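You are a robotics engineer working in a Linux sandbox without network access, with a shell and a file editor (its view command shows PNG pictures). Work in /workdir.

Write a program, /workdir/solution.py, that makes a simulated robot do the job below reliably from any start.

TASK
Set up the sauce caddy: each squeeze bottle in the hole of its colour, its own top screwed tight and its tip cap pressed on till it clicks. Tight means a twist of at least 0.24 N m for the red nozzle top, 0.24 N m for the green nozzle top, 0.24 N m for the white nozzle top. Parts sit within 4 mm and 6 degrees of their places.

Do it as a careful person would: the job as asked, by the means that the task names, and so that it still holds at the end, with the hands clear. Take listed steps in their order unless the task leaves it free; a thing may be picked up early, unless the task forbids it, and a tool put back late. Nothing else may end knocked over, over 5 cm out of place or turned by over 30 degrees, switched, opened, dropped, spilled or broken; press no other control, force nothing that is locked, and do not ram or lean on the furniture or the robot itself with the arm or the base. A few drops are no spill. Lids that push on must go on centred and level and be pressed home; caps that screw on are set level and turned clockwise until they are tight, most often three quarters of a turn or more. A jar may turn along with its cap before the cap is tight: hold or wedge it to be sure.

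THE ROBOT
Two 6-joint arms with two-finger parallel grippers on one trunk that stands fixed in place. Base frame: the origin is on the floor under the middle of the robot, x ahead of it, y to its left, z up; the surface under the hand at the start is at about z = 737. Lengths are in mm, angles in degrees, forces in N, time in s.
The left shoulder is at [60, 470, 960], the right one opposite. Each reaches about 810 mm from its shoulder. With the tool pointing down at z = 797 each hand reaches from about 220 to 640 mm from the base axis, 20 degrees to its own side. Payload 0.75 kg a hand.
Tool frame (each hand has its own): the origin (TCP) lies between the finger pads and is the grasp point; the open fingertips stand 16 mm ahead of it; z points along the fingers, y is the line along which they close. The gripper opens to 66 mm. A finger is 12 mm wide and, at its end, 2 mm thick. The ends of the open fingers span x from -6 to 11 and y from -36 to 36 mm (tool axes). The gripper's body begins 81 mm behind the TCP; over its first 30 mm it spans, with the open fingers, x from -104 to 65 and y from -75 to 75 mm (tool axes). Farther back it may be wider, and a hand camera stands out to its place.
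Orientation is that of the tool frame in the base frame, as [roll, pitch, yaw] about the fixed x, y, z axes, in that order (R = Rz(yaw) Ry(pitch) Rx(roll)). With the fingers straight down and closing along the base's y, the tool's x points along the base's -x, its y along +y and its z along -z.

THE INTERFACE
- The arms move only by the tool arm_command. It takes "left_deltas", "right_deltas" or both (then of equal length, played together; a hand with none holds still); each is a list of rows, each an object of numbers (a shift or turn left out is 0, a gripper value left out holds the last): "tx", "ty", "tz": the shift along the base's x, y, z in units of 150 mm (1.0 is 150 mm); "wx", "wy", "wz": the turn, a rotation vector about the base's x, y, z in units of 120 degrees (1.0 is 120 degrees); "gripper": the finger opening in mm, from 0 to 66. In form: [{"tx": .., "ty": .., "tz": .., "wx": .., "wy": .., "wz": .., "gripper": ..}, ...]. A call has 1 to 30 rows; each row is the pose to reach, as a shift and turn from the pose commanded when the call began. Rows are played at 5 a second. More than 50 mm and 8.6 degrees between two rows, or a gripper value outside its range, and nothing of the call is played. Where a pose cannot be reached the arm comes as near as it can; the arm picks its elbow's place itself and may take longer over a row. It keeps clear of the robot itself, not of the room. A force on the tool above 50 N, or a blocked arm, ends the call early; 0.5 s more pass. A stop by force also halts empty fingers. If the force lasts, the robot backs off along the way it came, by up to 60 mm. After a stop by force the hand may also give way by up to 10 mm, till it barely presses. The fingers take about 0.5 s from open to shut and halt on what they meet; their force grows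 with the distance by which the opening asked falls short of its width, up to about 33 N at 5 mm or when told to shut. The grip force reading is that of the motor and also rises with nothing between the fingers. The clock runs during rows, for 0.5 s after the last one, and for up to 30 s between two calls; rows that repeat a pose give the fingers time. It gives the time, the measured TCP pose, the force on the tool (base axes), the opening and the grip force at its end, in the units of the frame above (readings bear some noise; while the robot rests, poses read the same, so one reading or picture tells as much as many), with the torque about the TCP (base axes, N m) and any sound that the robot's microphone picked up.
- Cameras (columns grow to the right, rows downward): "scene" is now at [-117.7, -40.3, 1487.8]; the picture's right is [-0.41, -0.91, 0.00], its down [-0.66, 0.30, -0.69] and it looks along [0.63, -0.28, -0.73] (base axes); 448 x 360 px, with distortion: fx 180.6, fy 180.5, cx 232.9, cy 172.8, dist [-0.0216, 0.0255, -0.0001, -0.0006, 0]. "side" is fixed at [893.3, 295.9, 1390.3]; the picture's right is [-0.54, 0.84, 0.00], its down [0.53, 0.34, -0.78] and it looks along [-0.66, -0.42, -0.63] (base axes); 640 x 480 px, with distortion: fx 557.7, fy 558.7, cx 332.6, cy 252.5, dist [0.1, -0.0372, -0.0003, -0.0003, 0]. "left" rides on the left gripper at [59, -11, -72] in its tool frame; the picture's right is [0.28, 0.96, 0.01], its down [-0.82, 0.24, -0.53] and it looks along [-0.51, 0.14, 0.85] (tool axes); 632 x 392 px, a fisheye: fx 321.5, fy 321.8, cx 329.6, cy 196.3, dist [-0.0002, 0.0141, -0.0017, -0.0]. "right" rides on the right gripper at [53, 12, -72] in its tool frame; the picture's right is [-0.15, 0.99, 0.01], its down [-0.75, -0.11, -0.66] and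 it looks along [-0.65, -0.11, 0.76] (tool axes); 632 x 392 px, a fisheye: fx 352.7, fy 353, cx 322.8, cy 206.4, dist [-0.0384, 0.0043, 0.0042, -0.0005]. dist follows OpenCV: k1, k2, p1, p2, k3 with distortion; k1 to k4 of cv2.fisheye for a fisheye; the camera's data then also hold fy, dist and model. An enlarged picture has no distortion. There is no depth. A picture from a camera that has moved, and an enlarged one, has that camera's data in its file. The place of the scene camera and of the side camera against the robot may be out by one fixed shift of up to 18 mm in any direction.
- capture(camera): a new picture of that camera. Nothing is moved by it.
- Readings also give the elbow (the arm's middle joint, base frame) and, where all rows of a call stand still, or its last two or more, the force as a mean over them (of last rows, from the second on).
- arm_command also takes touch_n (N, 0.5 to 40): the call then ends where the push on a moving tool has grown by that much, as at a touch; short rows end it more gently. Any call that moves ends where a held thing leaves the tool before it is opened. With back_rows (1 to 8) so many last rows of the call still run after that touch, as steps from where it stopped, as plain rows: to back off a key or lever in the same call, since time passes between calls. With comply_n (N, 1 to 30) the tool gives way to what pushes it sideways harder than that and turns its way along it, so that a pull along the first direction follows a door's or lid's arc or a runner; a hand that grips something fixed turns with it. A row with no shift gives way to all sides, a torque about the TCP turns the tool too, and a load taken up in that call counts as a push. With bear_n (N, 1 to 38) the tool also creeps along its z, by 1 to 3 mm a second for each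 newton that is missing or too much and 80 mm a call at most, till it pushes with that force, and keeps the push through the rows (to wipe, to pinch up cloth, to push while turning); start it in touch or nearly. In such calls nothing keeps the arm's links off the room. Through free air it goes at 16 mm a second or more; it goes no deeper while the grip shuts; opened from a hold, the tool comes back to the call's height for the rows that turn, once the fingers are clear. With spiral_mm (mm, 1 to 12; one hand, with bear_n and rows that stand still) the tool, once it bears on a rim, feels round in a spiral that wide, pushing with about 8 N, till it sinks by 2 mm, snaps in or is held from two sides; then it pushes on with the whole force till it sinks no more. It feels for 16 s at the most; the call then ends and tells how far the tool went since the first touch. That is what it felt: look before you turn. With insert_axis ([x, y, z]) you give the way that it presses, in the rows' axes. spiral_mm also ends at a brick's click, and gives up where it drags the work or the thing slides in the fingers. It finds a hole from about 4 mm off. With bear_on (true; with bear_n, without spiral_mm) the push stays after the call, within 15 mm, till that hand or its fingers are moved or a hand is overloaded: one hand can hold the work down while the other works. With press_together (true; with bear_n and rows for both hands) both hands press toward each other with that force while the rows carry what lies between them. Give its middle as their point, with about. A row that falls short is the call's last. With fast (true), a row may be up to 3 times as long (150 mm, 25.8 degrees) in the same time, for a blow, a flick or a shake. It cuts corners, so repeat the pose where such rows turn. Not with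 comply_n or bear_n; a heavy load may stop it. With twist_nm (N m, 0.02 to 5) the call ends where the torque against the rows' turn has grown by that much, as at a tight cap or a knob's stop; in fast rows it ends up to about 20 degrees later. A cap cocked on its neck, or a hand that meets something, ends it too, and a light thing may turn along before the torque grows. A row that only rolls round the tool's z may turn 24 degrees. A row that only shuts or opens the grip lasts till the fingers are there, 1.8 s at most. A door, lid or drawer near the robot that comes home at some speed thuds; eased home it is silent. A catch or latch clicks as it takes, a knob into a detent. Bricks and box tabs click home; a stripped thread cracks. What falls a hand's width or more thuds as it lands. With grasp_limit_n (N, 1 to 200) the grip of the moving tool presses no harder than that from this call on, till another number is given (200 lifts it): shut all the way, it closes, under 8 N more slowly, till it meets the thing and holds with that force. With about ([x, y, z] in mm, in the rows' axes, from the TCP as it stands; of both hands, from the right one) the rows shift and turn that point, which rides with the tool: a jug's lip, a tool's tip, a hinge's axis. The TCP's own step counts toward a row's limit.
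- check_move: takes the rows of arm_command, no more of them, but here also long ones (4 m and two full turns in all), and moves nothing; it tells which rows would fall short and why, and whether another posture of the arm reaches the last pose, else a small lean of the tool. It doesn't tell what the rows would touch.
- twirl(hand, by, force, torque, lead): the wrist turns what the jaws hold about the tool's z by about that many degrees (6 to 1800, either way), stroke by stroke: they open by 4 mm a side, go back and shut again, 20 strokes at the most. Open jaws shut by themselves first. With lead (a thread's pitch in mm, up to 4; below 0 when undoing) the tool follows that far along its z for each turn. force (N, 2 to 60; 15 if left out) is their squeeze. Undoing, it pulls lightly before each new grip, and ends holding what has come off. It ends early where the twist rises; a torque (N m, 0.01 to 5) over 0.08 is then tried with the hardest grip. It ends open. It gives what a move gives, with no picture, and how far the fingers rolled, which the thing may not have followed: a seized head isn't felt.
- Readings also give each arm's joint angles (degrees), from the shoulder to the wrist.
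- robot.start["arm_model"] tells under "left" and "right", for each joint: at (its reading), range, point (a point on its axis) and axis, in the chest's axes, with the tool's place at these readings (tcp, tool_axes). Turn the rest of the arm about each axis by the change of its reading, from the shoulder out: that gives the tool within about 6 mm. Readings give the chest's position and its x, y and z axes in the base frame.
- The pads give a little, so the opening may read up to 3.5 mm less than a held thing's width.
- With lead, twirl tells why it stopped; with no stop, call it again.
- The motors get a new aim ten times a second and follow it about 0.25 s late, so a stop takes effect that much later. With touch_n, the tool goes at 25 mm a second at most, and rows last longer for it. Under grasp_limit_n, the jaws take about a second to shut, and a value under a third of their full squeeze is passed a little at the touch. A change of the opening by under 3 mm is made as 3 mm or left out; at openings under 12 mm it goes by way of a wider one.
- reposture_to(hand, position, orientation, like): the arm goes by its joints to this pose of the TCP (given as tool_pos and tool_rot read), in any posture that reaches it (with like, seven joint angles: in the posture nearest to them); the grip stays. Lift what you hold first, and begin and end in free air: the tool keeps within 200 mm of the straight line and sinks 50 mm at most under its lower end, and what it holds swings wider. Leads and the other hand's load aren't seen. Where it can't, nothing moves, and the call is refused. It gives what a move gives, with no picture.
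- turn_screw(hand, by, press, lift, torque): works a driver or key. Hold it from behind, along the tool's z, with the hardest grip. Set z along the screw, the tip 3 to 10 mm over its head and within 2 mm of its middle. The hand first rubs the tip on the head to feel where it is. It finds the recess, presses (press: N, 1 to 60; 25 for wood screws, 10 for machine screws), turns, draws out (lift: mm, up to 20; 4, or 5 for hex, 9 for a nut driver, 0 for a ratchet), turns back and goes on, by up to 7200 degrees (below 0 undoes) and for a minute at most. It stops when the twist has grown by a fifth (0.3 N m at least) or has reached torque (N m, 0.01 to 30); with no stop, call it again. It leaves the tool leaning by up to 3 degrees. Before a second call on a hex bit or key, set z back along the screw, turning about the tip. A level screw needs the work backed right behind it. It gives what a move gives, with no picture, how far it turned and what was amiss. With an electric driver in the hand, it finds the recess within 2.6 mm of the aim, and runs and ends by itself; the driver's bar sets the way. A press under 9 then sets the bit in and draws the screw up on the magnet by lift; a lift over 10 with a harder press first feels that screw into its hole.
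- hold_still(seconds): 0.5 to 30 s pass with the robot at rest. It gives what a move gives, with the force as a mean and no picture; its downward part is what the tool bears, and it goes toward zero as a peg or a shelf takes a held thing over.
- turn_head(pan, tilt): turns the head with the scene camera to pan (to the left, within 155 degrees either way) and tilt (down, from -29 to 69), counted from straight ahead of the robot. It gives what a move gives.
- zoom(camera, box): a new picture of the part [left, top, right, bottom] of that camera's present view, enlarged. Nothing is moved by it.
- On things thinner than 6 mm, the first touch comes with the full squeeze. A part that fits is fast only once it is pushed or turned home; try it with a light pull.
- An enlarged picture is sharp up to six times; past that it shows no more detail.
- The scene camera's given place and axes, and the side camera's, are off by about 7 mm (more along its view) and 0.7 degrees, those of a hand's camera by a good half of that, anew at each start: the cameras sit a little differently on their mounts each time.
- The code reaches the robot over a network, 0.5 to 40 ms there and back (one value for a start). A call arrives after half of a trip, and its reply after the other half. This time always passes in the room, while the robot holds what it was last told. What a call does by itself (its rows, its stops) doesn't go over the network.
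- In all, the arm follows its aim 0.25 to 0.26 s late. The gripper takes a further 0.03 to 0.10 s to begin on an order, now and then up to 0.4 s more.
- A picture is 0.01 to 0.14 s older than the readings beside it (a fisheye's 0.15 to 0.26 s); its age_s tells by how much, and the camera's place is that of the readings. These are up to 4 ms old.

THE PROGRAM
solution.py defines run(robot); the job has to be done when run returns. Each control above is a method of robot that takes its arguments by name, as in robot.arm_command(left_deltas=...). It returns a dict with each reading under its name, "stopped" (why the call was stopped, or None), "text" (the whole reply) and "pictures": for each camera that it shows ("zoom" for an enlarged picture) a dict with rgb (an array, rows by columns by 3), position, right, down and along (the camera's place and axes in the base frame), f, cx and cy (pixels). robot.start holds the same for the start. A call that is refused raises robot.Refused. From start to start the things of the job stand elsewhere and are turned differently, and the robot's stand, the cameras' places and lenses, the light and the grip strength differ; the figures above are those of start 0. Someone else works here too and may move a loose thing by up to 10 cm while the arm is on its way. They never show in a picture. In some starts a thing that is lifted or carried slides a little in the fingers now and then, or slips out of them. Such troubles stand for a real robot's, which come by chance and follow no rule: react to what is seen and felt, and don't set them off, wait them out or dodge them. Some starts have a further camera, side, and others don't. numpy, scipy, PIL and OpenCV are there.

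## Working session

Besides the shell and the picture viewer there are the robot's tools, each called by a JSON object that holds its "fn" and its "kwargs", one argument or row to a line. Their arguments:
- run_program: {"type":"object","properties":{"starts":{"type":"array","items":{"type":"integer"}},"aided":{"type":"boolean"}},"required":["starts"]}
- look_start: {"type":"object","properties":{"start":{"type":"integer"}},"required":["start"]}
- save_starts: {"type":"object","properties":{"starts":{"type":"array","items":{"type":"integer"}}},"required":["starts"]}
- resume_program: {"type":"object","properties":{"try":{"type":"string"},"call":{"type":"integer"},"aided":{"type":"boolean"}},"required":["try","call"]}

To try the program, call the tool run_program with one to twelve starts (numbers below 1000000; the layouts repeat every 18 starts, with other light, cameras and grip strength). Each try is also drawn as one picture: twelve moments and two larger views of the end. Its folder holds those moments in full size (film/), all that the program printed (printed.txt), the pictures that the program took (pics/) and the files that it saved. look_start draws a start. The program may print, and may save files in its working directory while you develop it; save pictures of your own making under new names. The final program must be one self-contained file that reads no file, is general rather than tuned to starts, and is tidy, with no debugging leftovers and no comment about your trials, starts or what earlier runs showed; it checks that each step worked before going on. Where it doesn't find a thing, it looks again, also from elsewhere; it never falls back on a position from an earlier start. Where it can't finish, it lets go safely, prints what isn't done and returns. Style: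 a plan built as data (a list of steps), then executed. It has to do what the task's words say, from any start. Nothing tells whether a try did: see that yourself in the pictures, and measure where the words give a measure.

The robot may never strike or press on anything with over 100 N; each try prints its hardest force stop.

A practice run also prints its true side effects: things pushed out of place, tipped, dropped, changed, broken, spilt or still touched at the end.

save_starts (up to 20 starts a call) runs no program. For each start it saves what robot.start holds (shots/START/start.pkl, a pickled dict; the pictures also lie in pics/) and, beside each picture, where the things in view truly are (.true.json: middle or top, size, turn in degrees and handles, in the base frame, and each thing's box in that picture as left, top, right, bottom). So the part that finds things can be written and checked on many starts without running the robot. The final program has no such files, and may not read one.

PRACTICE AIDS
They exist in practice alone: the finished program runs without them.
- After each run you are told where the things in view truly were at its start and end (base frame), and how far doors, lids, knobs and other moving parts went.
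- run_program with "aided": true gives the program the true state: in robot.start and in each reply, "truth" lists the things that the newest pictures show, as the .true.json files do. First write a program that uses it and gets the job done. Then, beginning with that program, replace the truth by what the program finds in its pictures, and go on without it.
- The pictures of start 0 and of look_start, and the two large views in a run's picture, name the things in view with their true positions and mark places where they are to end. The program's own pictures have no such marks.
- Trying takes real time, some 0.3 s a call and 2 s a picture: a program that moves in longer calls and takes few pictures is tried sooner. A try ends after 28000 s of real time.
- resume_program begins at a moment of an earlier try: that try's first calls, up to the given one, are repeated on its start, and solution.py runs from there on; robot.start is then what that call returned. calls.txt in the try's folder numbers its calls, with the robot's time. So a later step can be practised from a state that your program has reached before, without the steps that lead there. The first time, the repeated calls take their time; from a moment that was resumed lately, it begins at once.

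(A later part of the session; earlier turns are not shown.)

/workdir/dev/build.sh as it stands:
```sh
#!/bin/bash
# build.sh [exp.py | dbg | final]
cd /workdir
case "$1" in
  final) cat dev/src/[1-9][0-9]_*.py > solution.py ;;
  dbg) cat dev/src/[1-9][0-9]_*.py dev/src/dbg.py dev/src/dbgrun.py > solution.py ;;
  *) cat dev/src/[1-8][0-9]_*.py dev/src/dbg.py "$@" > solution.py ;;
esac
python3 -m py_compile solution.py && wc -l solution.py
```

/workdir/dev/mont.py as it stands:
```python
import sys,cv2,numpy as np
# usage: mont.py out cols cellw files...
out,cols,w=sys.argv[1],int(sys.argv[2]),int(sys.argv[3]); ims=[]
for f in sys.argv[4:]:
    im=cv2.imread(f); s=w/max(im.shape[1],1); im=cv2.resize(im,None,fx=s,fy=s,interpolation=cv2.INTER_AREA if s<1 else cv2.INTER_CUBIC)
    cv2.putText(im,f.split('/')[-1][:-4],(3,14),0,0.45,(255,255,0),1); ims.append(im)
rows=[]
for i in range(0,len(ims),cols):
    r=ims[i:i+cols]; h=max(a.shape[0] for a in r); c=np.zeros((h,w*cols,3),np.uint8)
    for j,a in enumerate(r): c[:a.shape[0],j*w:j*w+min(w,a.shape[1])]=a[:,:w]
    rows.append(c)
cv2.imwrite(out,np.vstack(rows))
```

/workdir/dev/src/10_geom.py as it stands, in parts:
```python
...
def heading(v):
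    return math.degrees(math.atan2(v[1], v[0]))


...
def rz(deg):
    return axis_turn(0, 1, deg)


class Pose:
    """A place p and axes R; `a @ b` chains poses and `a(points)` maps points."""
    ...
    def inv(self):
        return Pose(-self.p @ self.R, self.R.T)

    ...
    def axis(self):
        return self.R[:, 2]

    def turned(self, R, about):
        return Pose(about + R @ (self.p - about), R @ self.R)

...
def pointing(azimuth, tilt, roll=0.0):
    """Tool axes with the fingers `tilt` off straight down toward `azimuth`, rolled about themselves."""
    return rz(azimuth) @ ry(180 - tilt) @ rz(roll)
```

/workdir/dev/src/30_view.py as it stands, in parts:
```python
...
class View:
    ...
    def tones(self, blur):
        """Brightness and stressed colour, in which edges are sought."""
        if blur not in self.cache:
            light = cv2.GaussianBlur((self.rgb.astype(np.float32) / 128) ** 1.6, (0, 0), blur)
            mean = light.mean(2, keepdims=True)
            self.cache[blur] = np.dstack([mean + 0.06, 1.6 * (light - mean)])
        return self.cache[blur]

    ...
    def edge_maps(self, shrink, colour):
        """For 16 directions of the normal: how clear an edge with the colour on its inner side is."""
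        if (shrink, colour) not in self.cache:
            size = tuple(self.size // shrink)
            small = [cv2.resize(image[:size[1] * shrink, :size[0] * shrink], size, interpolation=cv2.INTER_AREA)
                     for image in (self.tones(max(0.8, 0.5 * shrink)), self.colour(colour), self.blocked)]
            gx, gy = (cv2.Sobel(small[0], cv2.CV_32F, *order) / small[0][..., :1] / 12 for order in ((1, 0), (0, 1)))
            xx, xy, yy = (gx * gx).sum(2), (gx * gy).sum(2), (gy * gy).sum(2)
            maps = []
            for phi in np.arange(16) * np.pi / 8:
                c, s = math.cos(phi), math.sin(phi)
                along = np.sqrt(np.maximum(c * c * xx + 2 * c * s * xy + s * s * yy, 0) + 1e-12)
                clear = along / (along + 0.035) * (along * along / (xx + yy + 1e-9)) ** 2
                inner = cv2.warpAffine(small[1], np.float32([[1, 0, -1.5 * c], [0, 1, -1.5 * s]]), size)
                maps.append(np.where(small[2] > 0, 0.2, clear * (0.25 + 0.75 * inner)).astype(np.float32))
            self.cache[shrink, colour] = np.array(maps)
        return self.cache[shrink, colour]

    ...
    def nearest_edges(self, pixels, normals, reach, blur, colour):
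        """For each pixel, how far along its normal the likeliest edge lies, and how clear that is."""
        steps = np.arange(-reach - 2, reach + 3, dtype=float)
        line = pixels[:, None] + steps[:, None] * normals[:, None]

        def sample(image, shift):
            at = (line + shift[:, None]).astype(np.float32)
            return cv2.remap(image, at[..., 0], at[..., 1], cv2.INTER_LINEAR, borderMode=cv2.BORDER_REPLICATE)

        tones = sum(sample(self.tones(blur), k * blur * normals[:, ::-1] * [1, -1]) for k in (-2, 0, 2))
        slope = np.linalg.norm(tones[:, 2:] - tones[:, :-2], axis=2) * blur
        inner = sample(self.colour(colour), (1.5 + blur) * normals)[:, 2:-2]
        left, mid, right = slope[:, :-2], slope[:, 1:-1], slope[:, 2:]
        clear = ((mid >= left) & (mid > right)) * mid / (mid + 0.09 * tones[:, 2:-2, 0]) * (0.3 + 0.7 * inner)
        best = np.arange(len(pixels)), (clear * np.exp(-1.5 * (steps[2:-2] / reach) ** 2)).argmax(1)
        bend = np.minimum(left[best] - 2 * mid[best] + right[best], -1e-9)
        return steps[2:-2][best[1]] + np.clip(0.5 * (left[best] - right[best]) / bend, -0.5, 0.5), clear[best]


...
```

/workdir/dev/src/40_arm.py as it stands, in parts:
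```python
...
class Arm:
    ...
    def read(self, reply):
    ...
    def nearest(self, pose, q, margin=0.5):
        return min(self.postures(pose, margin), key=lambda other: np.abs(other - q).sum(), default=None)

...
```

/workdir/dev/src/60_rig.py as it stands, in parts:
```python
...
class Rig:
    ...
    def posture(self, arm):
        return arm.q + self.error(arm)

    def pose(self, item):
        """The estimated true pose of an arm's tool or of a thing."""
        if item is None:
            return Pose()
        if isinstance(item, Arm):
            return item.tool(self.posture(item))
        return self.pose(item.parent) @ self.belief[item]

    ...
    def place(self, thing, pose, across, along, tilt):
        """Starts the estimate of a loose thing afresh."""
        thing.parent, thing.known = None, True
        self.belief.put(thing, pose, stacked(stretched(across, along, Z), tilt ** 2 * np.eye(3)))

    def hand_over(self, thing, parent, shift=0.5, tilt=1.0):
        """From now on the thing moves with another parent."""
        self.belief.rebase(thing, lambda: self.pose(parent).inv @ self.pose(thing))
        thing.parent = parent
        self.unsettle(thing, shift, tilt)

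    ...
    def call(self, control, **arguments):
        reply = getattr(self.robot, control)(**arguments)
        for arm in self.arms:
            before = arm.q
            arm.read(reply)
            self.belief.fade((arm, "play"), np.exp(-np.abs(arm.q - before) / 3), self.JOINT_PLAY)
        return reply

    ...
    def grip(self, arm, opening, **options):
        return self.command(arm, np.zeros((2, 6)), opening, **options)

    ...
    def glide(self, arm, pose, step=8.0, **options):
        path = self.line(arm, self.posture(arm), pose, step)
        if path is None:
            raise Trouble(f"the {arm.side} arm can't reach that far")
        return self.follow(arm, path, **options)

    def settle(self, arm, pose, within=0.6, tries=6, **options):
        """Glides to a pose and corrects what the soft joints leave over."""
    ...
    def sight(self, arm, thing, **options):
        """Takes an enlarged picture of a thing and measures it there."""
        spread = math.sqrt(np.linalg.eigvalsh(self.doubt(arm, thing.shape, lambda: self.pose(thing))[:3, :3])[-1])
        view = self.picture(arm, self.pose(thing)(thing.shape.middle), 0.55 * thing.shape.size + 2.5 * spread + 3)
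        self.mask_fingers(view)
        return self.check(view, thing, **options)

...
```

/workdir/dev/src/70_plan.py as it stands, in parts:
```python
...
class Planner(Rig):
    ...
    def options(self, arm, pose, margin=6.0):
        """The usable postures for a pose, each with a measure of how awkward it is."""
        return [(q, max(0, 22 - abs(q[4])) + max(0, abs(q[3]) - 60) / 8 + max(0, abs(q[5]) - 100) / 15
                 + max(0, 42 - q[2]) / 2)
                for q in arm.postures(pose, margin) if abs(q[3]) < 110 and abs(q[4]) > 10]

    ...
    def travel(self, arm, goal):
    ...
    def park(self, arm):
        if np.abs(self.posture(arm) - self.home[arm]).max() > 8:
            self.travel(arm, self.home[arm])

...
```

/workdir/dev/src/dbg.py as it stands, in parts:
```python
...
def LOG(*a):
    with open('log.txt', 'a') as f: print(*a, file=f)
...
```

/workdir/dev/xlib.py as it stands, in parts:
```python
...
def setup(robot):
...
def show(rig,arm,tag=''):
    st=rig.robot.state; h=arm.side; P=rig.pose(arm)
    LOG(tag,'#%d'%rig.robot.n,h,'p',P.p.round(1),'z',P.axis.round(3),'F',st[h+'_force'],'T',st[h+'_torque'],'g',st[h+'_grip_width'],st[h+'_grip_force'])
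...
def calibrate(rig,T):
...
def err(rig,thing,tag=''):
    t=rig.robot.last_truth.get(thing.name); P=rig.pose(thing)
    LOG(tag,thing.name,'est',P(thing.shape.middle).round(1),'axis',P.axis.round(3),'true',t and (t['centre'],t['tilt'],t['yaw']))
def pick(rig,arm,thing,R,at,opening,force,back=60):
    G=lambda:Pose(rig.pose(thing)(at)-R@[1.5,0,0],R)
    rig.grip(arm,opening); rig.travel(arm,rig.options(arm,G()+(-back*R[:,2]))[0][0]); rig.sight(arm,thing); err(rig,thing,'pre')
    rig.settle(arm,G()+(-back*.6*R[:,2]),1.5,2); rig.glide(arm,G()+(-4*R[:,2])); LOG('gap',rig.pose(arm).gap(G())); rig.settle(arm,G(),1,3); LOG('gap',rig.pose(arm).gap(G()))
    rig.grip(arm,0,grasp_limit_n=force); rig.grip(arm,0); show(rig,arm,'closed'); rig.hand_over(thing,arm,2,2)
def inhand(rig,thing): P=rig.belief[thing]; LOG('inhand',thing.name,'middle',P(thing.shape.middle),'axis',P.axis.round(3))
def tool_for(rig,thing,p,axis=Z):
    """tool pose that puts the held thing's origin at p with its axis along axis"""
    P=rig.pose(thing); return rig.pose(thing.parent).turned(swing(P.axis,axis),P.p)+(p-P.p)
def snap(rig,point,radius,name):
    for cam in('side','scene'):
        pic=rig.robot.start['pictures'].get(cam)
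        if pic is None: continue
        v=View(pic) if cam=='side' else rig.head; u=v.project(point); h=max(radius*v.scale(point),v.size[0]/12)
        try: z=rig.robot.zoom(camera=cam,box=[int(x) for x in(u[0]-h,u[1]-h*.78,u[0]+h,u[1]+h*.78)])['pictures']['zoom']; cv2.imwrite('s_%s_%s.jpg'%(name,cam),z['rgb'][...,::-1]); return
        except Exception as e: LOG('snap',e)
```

```bash
cd /workdir && cut -c1-230 runs/011_start0/log.txt; ls runs/011_start0
```

```text
    v001 #5 left Fingers ok 0.92 n81 s1.5 moved [ 0.8 -1.5 -3.2 -0.4 -0.2 -0.2] d97 0.1s
    v002 #9 left wooden sauce caddy ok 0.80 n257 s1.0 moved [ 4.3  4.8 -1.7  2.2 -1.4 -1.6] d286 0.2s
    v003 #12 left wooden sauce caddy ok 0.81 n288 s1.2 moved [-1.3 -3.4  4.  -0.6  0.6 -0.2] d283 0.2s
    v004 #15 left wooden sauce caddy ok 0.84 n285 s0.5 moved [-0.1  0.4 -0.6  0.1  0.1 -0.1] d289 0.1s
cal left [-0.19 -0.09 -0.16 -0.08 -0.17 -2.69] [0.27 0.29 0.39 0.33 0.26 0.56] mount [ 1.3   1.34 -2.98 -0.05  0.23  0.03]
    v005 #19 right Fingers ok 0.89 n81 s2.3 moved [ 8.2  0.4 -7.9  0.2 -0.4  0.5] d100 0.1s
    v006 #23 right wooden sauce caddy ok 0.73 n257 s2.9 moved [-15.4  -5.6   1.4   1.1   4.    3.8] d292 0.2s
    v007 #25 right wooden sauce caddy ok 0.77 n247 s2.1 moved [ 0.1  1.6 -0.1  1.3  1.8 -0.4] d290 0.1s
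    v008 #27 right wooden sauce caddy ok 0.82 n257 s1.3 moved [ 0.5 -0.2  0.1  0.1  0.6  0.1] d291 0.1s
cal right [ 2.19  0.2   0.13 -4.9  -2.09  5.52] [0.28 0.29 0.44 0.4  0.42 0.51] mount [ -1.33  -0.51 -11.25   0.21  -0.27   0.08]
    v009 #31 left green squeeze bottle FAIL 0.40 n210 s-1.0 moved [ 2.1 -0.2 -0.7 -0.  -0.1 -0. ] d190 0.1s
pre green squeeze bottle est [370. 162. 813.] axis [0. 0. 1.] true ([370.0, 162.0, 813.0], 0, -96.0)
gap [ 1.91 -1.41 -1.55 -0.4  -0.03  0.26]
gap [ 0.01 -0.42  0.63  0.22 -0.1  -0.14]
closed #37 left p [371.4 161.3 845.2] z [-0.   -0.01 -1.  ] F [-1.2, 0.5, 2.0] T [0.21, 0.24, 0.0] g 52.2 13.1
    v010 #38 left green squeeze bottle FAIL 0.28 n179 s-1.0 moved [ 0.5 -0.3  0.7 -0.1  0.  -3.5] d123 0.2s
inhand green squeeze bottle middle [ 1.53 -0.35 32.15] axis [-0.   -0.01 -1.  ]
    v011 #41 left green squeeze bottle FAIL 0.28 n179 s-1.0 moved [ 0.7 -0.6  0.6 -0.3  0.  -0. ] d123 0.2s
inhand green squeeze bottle middle [ 1.53 -0.35 32.15] axis [-0.   -0.01 -1.  ]
carried green squeeze bottle est [330.2  21.5 826.5] axis [-0.  0.  1.] true ([329.0, 21.0, 827.0], 0, -95.0)
down #42 left p [332.   19.3 844.7] z [ 0. -0. -1.] F [0.6, 3.5, 5.1] T [0.22, 0.24, 0.0] g 52.2 12.8
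    v012 #45 left green squeeze bottle FAIL 0.41 n210 s-1.0 moved [ 0.1 -0.4  0.6  0.1 -0.  -0. ] d188 0.2s
placed green squeeze bottle est [330.9  20.3 812.6] axis [0. 0. 1.] true ([330.0, 19.0, 813.0], 0, -95.0)
    v013 #50 left green squeeze bottle ok 0.54 n154 s1.2 moved [ 2.9 -1.4  0.7 -0.3  0.2  0.2] d161 0.1s
pre green squeeze bottle est [332.4  19.5 813. ] axis [0. 0. 1.] true ([330.0, 19.0, 813.0], 0, -95.0)
gap [ 2.17 -2.12 -0.79  0.34 -0.1  -0.05]
gap [-0.22 -0.13  0.11 -0.08 -0.24  0.02]
closed #56 left p [333.   19.3 814. ] z [ 0.5  -0.84 -0.21] F [-3.0, 5.7, 6.9] T [0.16, 0.15, -0.04] g 50.4 18.2
    v014 #57 left green squeeze bottle ok 0.47 n62 s0.6 moved [-0.5  1.  -0.8 -0.2  0.  -1.7] d95 0.1s
inhand green squeeze bottle middle [ 2.1  -0.32 -1.07] axis [-0.98  0.   -0.21]
held green squeeze bottle est [332.   20.3 812.4] axis [0. 0. 1.] true ([330.0, 19.0, 813.0], 0, -95.0)
    v015 #61 right green nozzle top ok 0.60 n202 s1.9 moved [ 4.2  1.8 -1.4  0.4  0.7 -0. ] d151 0.1s
pre green nozzle top est [ 394.3 -491.4  769.1] axis [ 0.01 -0.01  1.  ] true ([391.0, -493.0, 770.0], 0, -129.0)
gap [-0.43 -0.22 -5.6  -0.13  0.26  0.05]
gap [-0.24 -0.12  0.21 -0.1  -0.2   0.14]
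closed #67 right p [ 397.9 -491.   763.5] z [ 0.01 -0.   -1.  ] F [-8.3, 0.8, 4.1] T [0.05, -0.24, -0.06] g 44.4 12.9
    v016 #69 right green nozzle top FAIL 0.40 n156 s-1.0 moved [0.9 0.4 0.1 0.  0.1 3.1] d94 0.2s
inhand green nozzle top middle [ 3.55 -0.67 -5.62] axis [-0.01 -0.01 -1.  ]
lifted green nozzle top est [ 391.7 -490.3  827.4] axis [ 0.01 -0.    1.  ] true ([388.0, -491.0, 829.0], 0, -129.0)
    v017 #72 right green squeeze bottle FAIL 0.41 n167 s-1.0 moved [-0.1 -0.   1.3  0.7  0.2 -3.9] d232 0.1s
    v018 #73 right green nozzle top FAIL 0.29 n156 s-1.0 moved [-0.   1.   0.1 -0.1 -0.  -3.1] d94 0.2s
inhand green nozzle top middle [ 3.55 -0.67 -5.62] axis [-0.01 -0.01 -1.  ]
above green squeeze bottle est [332.1  19.8 812.6] axis [0.   0.01 1.  ] true ([330.0, 19.0, 813.0], 0, -95.0)
    v019 #76 right green squeeze bottle FAIL 0.26 n135 s-1.0 moved [-0.4 -1.6  2.4  0.5  0.4 -3.8] d188 0.1s
    v020 #77 right green nozzle top FAIL 0.28 n156 s-1.0 moved [-0.   1.   0.1 -0.1 -0.1  0. ] d94 0.2s
h 8 rel [  0.34   0.04 144.52] [ 0.   -0.01  1.  ]
 #78 right p [334.   23.7 909. ] z [ 0.01  0.01 -1.  ] F [10.2, 17.8, 2.2] T [-0.36, 0.08, -0.01] g 44.4 12.8
    v021 #79 right green nozzle top FAIL 0.30 n156 s-1.0 moved [-0.1  1.   0.2 -0.1 -0.   3.1] d94 0.2s
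    v022 #80 right green squeeze bottle FAIL 0.24 n123 s-1.0 moved [-1.  -1.9  1.6  0.4  0.4 -0. ] d182 0.1s
rel [  0.34   0.04 144.52] [ 0.   -0.01  1.  ]
set green nozzle top est [332.9  20.2 914.6] axis [ 0.01 -0.    1.  ] true ([332.0, 23.0, 911.0], 0, -63.0)
 green squeeze bottle est [332.2  19.8 812.6] axis [0.   0.01 1.  ] true ([330.0, 19.0, 813.0], 0, -95.0)
  #82 twirl None ['fingers rolled: 90.0', 'strokes: 2']
twirled #82 right p [333.3  23.1 903.1] z [ 0.01  0.01 -1.  ] F [12.1, 21.3, 1.0] T [-0.24, 0.23, 0.06] g 66.0 0.1
 #82 left p [333.2  18.7 814.4] z [ 0.5  -0.84 -0.21] F [-2.1, 4.5, 6.1] T [0.12, 0.12, 0.01] g 50.4 18.1
 green nozzle top est [329.9  24.2 908.7] axis [ 0.   -0.02  1.  ] true ([310.0, 72.0, 847.0], 57, 142.0)
 green squeeze bottle est [332.2  19.8 812.6] axis [0.   0.01 1.  ] true ([330.0, 19.0, 813.0], 0, -95.0)
  #84 twirl the jaws are shut, and hold nothing ['fingers rolled: 0.0', 'strokes: 0', 'stopped: the jaws are shut, and hold nothing']
twirled #84 right p [333.5  23.  903.1] z [ 0.01  0.01 -1.  ] F [0.3, 2.7, -4.5] T [0.25, -0.09, 0.0] g 0.0 5.5
 #84 left p [333.2  18.7 814.4] z [ 0.5  -0.84 -0.21] F [-2.9, 5.9, 5.8] T [0.12, 0.1, 0.04] g 50.4 18.4
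 green nozzle top est [330.1  24.1 908.7] axis [ 0.   -0.02  1.  ] true ([310.0, 72.0, 847.0], 57, 142.0)
 green squeeze bottle est [332.2  19.8 812.6] axis [0.   0.01 1.  ] true ([330.0, 19.0, 813.0], 0, -95.0)
  #86 twirl the jaws are shut, and hold nothing ['fingers rolled: 0.0', 'strokes: 0', 'stopped: the jaws are shut, and hold nothing']
twirled #86 right p [333.5  23.  903.1] z [ 0.01  0.01 -1.  ] F [0.6, 2.0, -4.5] T [0.28, -0.08, 0.01] g 0.0 5.5
 #86 left p [333.2  18.7 814.4] z [ 0.5  -0.84 -0.21] F [-3.2, 4.3, 6.8] T [0.11, 0.06, 0.06] g 50.4 17.9
 green nozzle top est [330.1  24.1 908.7] axis [ 0.   -0.02  1.  ] true ([310.0, 72.0, 847.0], 57, 142.0)
 green squeeze bottle est [332.2  19.8 812.6] axis [0.   0.01 1.  ] true ([330.0, 19.0, 813.0], 0, -95.0)
  #88 twirl the jaws are shut, and hold nothing ['fingers rolled: 0.0', 'strokes: 0', 'stopped: the jaws are shut, and hold nothing']
twirled #88 right p [333.5  23.  903.1] z [ 0.01  0.01 -1.  ] F [1.3, 1.1, -5.0] T [0.23, -0.14, -0.06] g 0.0 6.1
 #88 left p [333.2  18.7 814.4] z [ 0.5  -0.84 -0.21] F [-3.2, 5.1, 6.0] T [0.09, 0.09, 0.0] g 50.4 18.4
 green nozzle top est [330.1  24.1 908.7] axis [ 0.   -0.02  1.  ] true ([310.0, 72.0, 847.0], 57, 142.0)
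 green squeeze bottle est [332.2  19.8 812.6] axis [0.   0.01 1.  ] true ([330.0, 19.0, 813.0], 0, -95.0)
  #90 twirl the jaws are shut, and hold nothing ['fingers rolled: 0.0', 'strokes: 0', 'stopped: the jaws are shut, and hold nothing']
twirled #90 right p [333.5  23.  903.1] z [ 0.01  0.01 -1.  ] F [0.6, 1.0, -5.1] T [0.26, -0.12, -0.06] g 0.0 6.3
 #90 left p [333.2  18.7 814.4] z [ 0.5  -0.84 -0.21] F [-2.9, 4.8, 6.1] T [0.16, 0.08, 0.03] g 50.4 17.8
 green nozzle top est [330.1  24.1 908.7] axis [ 0.   -0.02  1.  ] true ([310.0, 72.0, 847.0], 57, 142.0)
 green squeeze bottle est [332.2  19.8 812.6] axis [0.   0.01 1.  ] true ([330.0, 19.0, 813.0], 0, -95.0)
  #92 twirl the jaws are shut, and hold nothing ['fingers rolled: 0.0', 'strokes: 0', 'stopped: the jaws are shut, and hold nothing']
twirled #92 right p [333.5  23.  903.1] z [ 0.01  0.01 -1.  ] F [0.6, 1.4, -5.0] T [0.23, -0.09, -0.02] g 0.0 5.3
 #92 left p [333.2  18.7 814.4] z [ 0.5  -0.84 -0.21] F [-3.4, 4.4, 6.4] T [0.08, 0.03, -0.01] g 50.4 17.3
 green nozzle top est [330.1  24.1 908.7] axis [ 0.   -0.02  1.  ] true ([310.0, 72.0, 847.0], 57, 142.0)
 green squeeze bottle est [332.2  19.8 812.6] axis [0.   0.01 1.  ] true ([330.0, 19.0, 813.0], 0, -95.0)
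  #94 twirl the jaws are shut, and hold nothing ['fingers rolled: 0.0', 'strokes: 0', 'stopped: the jaws are shut, and hold nothing']
twirled #94 right p [333.5  23.  903.1] z [ 0.01  0.01 -1.  ] F [0.2, 1.3, -3.9] T [0.27, -0.12, -0.02] g 0.0 5.8
 #94 left p [333.2  18.7 814.4] z [ 0.5  -0.84 -0.21] F [-3.0, 4.6, 6.4] T [0.1, 0.08, -0.04] g 50.4 18.0
 green nozzle top est [330.1  24.1 908.7] axis [ 0.   -0.02  1.  ] true ([310.0, 72.0, 847.0], 57, 142.0)
 green squeeze bottle est [332.2  19.8 812.6] axis [0.   0.01 1.  ] true ([330.0, 19.0, 813.0], 0, -95.0)
  #96 twirl the jaws are shut, and hold nothing ['fingers rolled: 0.0', 'strokes: 0', 'stopped: the jaws are shut, and hold nothing']
twirled #96 right p [333.5  23.  903.1] z [ 0.01  0.01 -1.  ] F [1.1, 1.5, -3.8] T [0.22, -0.09, 0.0] g 0.0 5.9
 #96 left p [333.2  18.7 814.4] z [ 0.5  -0.84 -0.21] F [-3.1, 4.9, 5.7] T [0.11, 0.12, 0.02] g 50.4 17.7
 green nozzle top est [330.1  24.1 908.7] axis [ 0.   -0.02  1.  ] true ([310.0, 72.0, 847.0], 57, 142.0)
 green squeeze bottle est [332.2  19.8 812.6] axis [0.   0.01 1.  ] true ([330.0, 19.0, 813.0], 0, -95.0)
calls.txt
film
film.png
fits.pkl
log.pkl
log.txt
pics
printed.txt
s_hold_side.jpg
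s_set_side.jpg
s_tw0_side.jpg
s_tw1_side.jpg
s_tw2_side.jpg
s_tw3_side.jpg
s_tw4_side.jpg
s_tw5_side.jpg
s_tw6_side.jpg
s_tw7_side.jpg
solution.py
v001.jpg
v002.jpg
v003.jpg
v004.jpg
v005.jpg
v006.jpg
v007.jpg
v008.jpg
v009.jpg
v010.jpg
v011.jpg
v012.jpg
v013.jpg
v014.jpg
v015.jpg
v016.jpg
v017.jpg
v018.jpg
v019.jpg
v020.jpg
v021.jpg
v022.jpg
```

View /workdir/runs/011_start0/film.png

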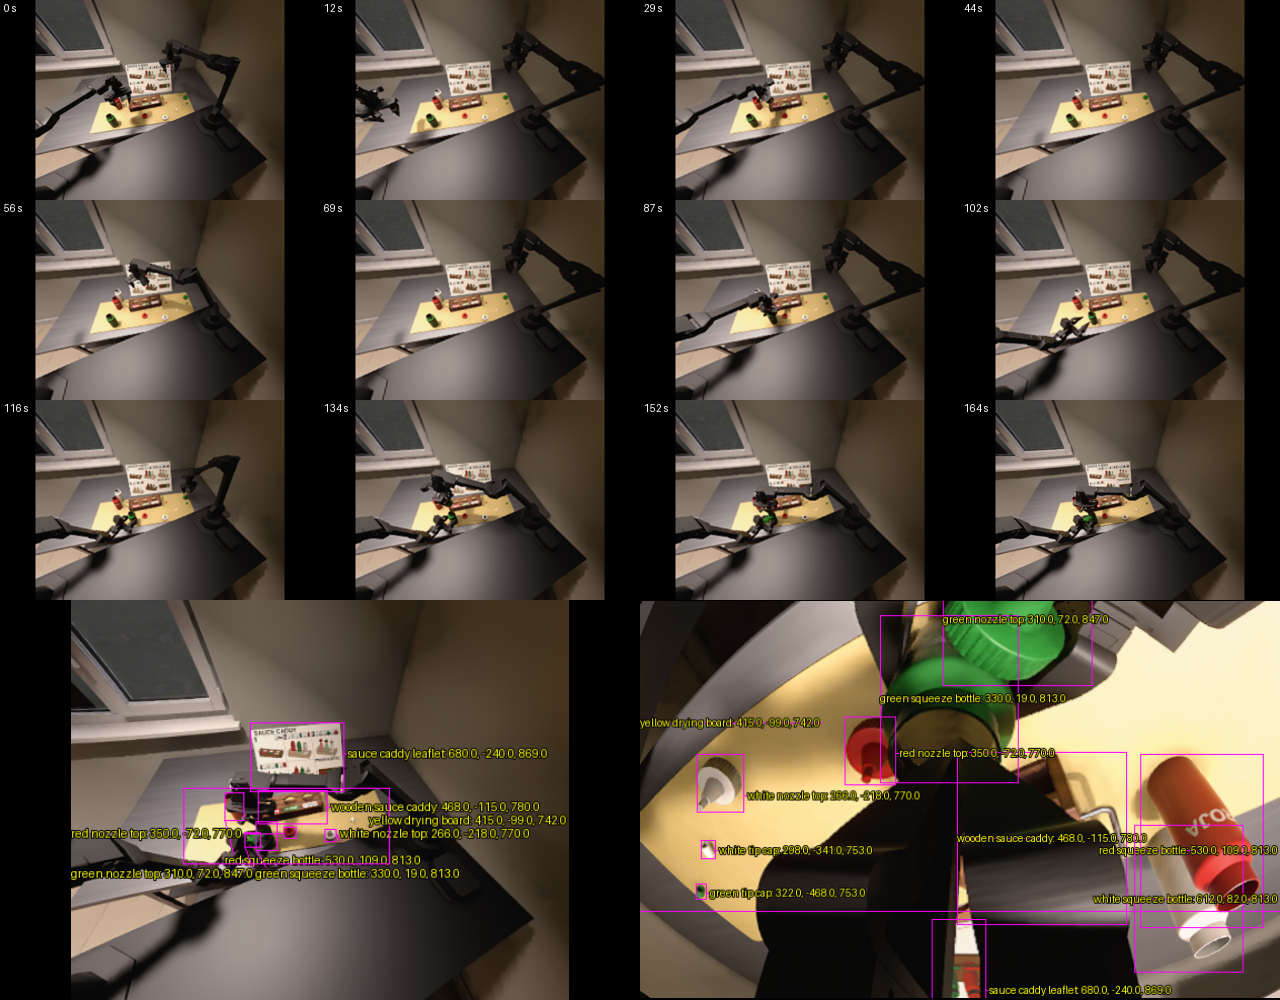

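```bash
cd /workdir/runs/011_start0 && python3 ../../dev/mont.py /workdir/dev/m.png 3 520 v009.jpg v010.jpg v013.jpg v014.jpg v015.jpg v016.jpg v017.jpg v019.jpg v021.jpg && python3 ../../dev/mont.py /workdir/dev/m2.png 3 520 s_hold_side.jpg s_set_side.jpg s_tw0_side.jpg
```

```text
(no output)
```

View /workdir/dev/m.png

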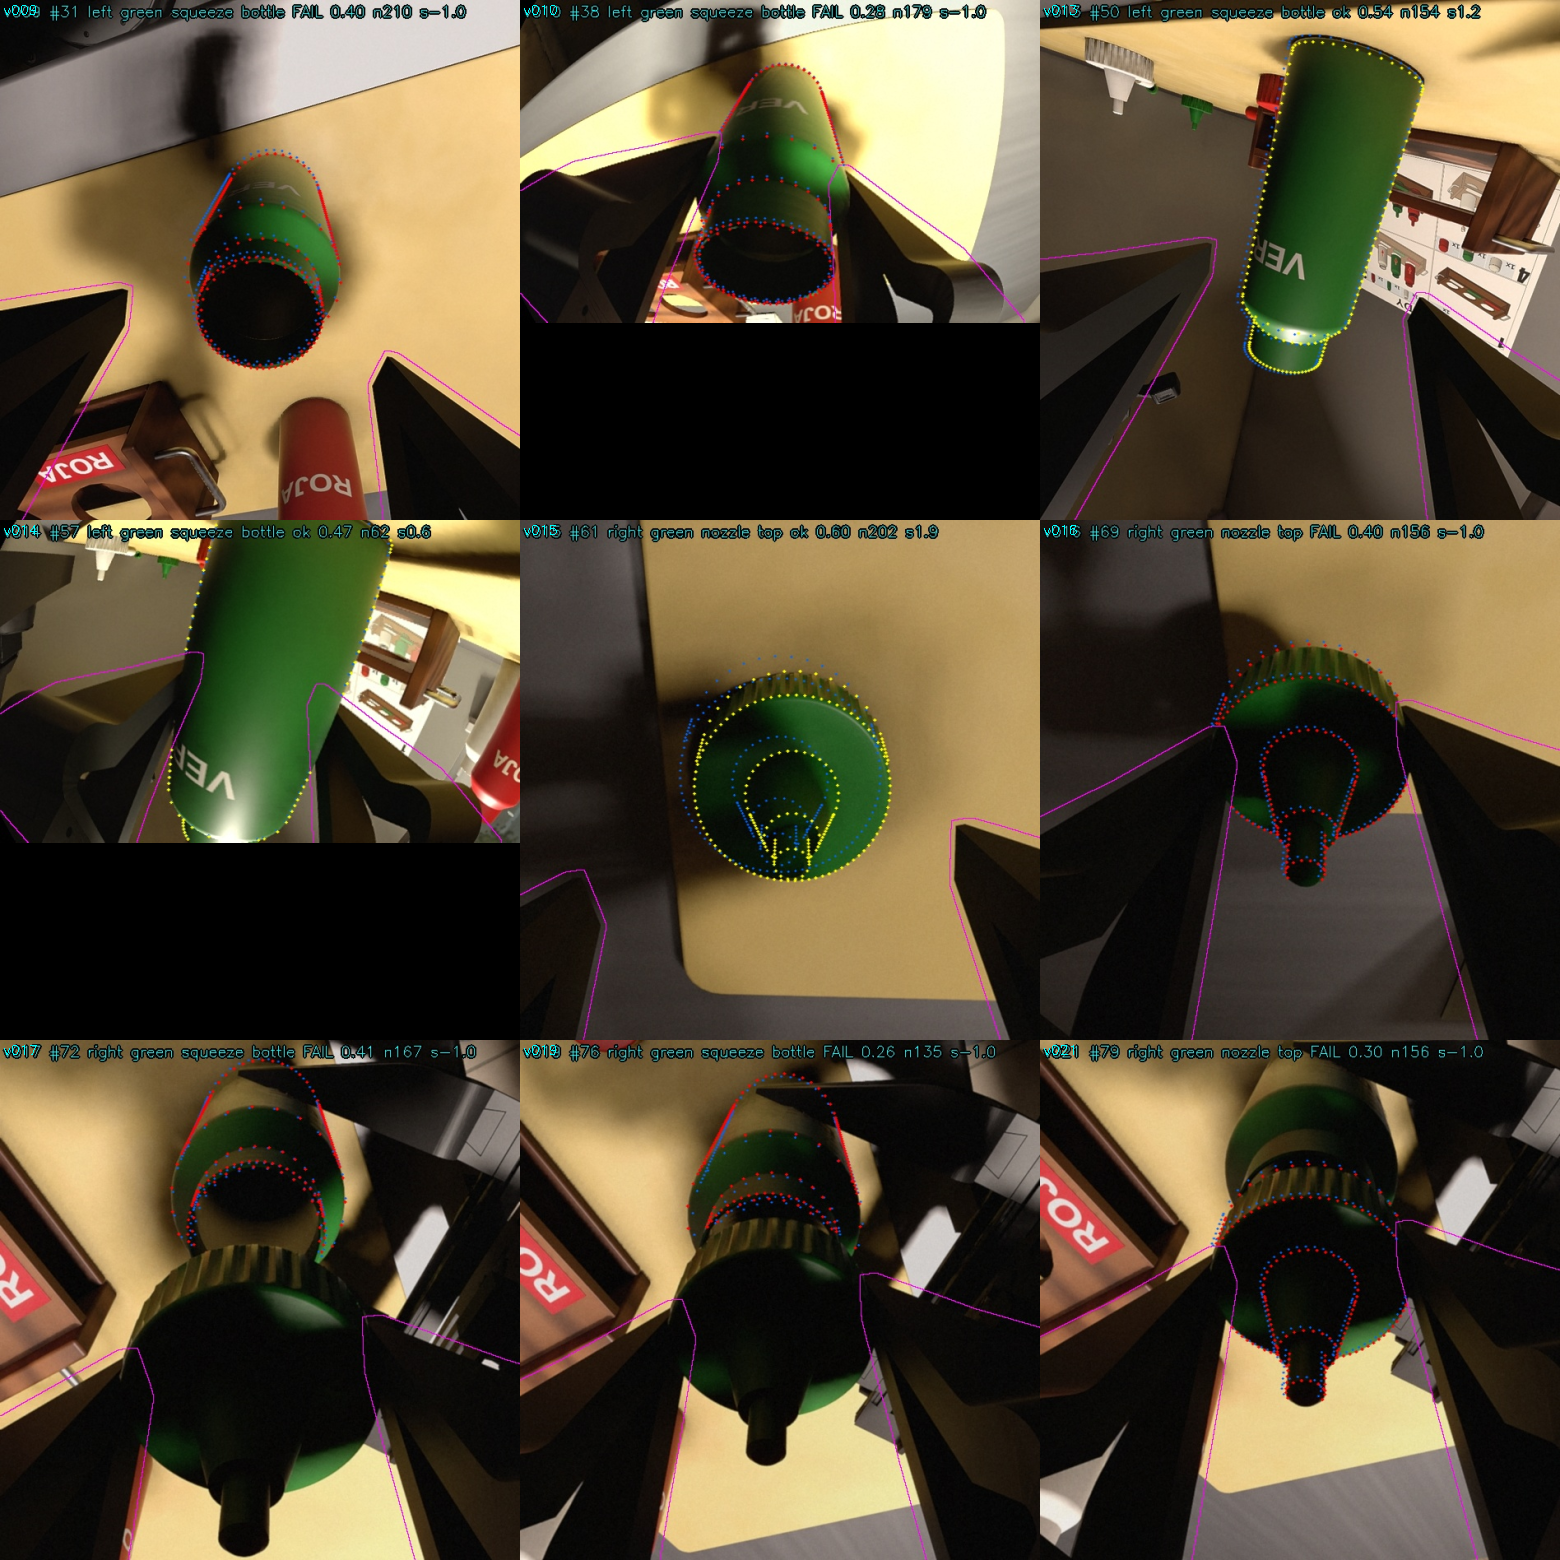

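View /workdir/dev/m2.png

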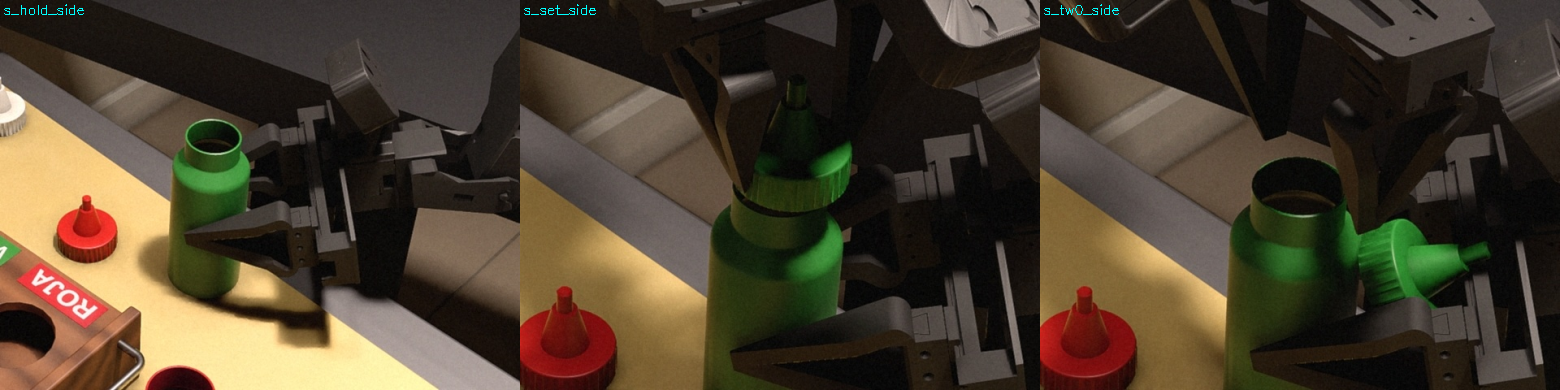

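```bash
cd /workdir && python3 - <<'EOF'
p='dev/src/30_view.py'; s=open(p).read()
s=s.replace('''        clear = ((mid >= left) & (mid > right)) * mid / (mid + 0.09 * tones[:, 2:-2, 0]) * (0.3 + 0.7 * inner)
        best = np.arange(len(pixels)), (clear * np.exp(-1.5 * (steps[2:-2] / reach) ** 2)).argmax(1)
''','''        clear = ((mid >= left) & (mid > right)) * mid / (mid + 0.09 * tones[:, 2:-2, 0])
        best = np.arange(len(pixels)), (clear * (1 + inner) * np.exp(-1.5 * (steps[2:-2] / reach) ** 2)).argmax(1)
''')
s=s.replace("clear * (0.25 + 0.75 * inner))","clear * (0.5 + 0.5 * inner))")
open(p,'w').write(s)
EOF
cat > dev/e7.py <<'EOF'
def run(robot):
    rig,T=setup(robot); L,Rr=rig.arms; calibrate(rig,T); bot,top,cap=[T['red',k] for k in('bottle','top','cap')]
    z0=rig.pose(bot).p[2]; W=np.array([335,-70,z0])
    pick(rig,Rr,top,pointing(heading(rig.pose(top).p-Rr.shoulder),0),[0,0,18],62,15,60)
    rig.glide(Rr,rig.pose(Rr)+[0,0,60],step=15); rig.sight(Rr,top); inhand(rig,top); err(rig,top,'lifted'); rig.park(Rr)
    gb=T['green','bottle']
    R=pointing(heading(rig.pose(bot).p-L.shoulder),40)
    pick(rig,L,bot,R,[0,0,95],66,15,70); rig.sight(L,bot); inhand(rig,bot)
    rig.glide(L,rig.pose(L)+[0,0,90],step=15); P=tool_for(rig,bot,W+[0,0,90]); P=P.turned(rz(heading(W-L.shoulder)-heading(P.axis)),W)
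    rig.travel(L,L.nearest(P,rig.posture(L))); rig.sight(L,bot); inhand(rig,bot); err(rig,bot,'carried')
    rig.glide(L,tool_for(rig,bot,W+[0,0,8]),step=10); rig.glide(L,tool_for(rig,bot,W-[0,0,3]),step=4); show(rig,L,'down'); rig.hand_over(bot,None,1,1); rig.grip(L,66); rig.glide(L,rig.pose(L)+(-70*rig.pose(L).axis),step=15)
    rig.place(bot,Pose(rig.pose(bot).p),2,2,.5); rig.sight(L,bot); err(rig,bot,'placed')
    R=pointing(heading(W-L.shoulder),78)
    pick(rig,L,bot,R,[0,0,66],66,20,70); rig.sight(L,bot); inhand(rig,bot); err(rig,bot,'held'); snap(rig,W+[0,40,100],170,'hold')
    neck=lambda h:rig.pose(bot)([0,0,132+h])
    az=heading(W-Rr.shoulder); rig.travel(Rr,rig.options(Rr,Pose(neck(80),pointing(az,0)))[0][0]); rig.sight(Rr,bot); rig.sight(Rr,top); inhand(rig,top); err(rig,bot,'above')
    rig.settle(Rr,tool_for(rig,top,neck(20),rig.pose(bot).axis),1,3); rig.sight(Rr,bot); rig.sight(Rr,top)
    rel=lambda:(rig.pose(bot).inv@rig.pose(top))
    rig.settle(Rr,tool_for(rig,top,neck(4),rig.pose(bot).axis),.7,5); LOG('rel',rel().p,rel().axis.round(3))
    for h in(0,-3,-6,-9,-12,-15):
        rig.glide(Rr,tool_for(rig,top,neck(h),rig.pose(bot).axis),step=4); LOG('h',h,'rel',rel().p,rel().axis.round(3)); show(rig,Rr)
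    rig.sight(Rr,top); rig.sight(Rr,bot); LOG('rel',rel().p,rel().axis.round(3)); err(rig,top,'set'); err(rig,bot); snap(rig,W+[0,0,130],100,'set')
    for k in range(8):
        r=rig.call('twirl',hand='right',by=90,force=20,torque=.35,lead=3); show(rig,Rr,'twirled'); show(rig,L); snap(rig,W+[0,0,130],100,'tw%d'%k); err(rig,top); err(rig,bot)
        if r['stopped']: break
    LOG(r['text'])
EOF
dev/build.sh dev/xlib.py dev/e7.py && python3 dev/mock.py 0
```

```text
1106 solution.py
done 0.6s
```

{"fn": "run_program", "kwargs": {
  "starts": [0],
  "aided": true
}}

```text
start 0: the program ran to its end; ended at 267 s after 96 calls; force stops 0; side effects: sauce red is still touched; picture: runs/012_start0/film.png
truly, at the start (base frame, mm): wooden sauce caddy middle [468.0, -115.0, 780.0], turned -99.0 degrees; red squeeze bottle middle [530.0, 109.0, 813.0], turned -104.0 degrees; green squeeze bottle middle [370.0, 162.0, 813.0], turned -96.0 degrees; white squeeze bottle middle [612.0, 82.0, 813.0], turned 138.0 degrees; red nozzle top middle [350.0, -72.0, 770.0], turned -143.0 degrees; red tip cap middle [408.0, -294.0, 754.0], turned 54.0 degrees; green nozzle top middle [391.0, -493.0, 770.0], turned -129.0 degrees; green tip cap middle [321.0, -468.0, 754.0], turned 103.0 degrees; white nozzle top middle [266.0, -218.0, 770.0], turned 95.0 degrees; white tip cap middle [297.0, -342.0, 754.0], turned 141.0 degrees; yellow drying board middle [415.0, -99.0, 742.0], turned -104.0 degrees; sauce caddy leaflet middle [680.0, -240.0, 869.0], turned -104.0 degrees
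truly, at the end (base frame, mm): wooden sauce caddy middle [468.0, -115.0, 780.0], turned -99.0 degrees; red squeeze bottle middle [333.0, -71.0, 813.0], turned -130.0 degrees; green squeeze bottle middle [370.0, 162.0, 813.0], turned -96.0 degrees; white squeeze bottle middle [612.0, 82.0, 813.0], turned 138.0 degrees; red nozzle top middle [334.0, -74.0, 892.0], turned -122.0 degrees; green nozzle top middle [391.0, -493.0, 770.0], turned -129.0 degrees; green tip cap middle [322.0, -468.0, 753.0], turned 16.0 degrees; white nozzle top middle [266.0, -218.0, 770.0], turned 95.0 degrees; white tip cap middle [298.0, -341.0, 753.0], turned 53.0 degrees; yellow drying board middle [415.0, -99.0, 742.0], turned -104.0 degrees; sauce caddy leaflet middle [680.0, -240.0, 869.0], turned -104.0 degrees
```

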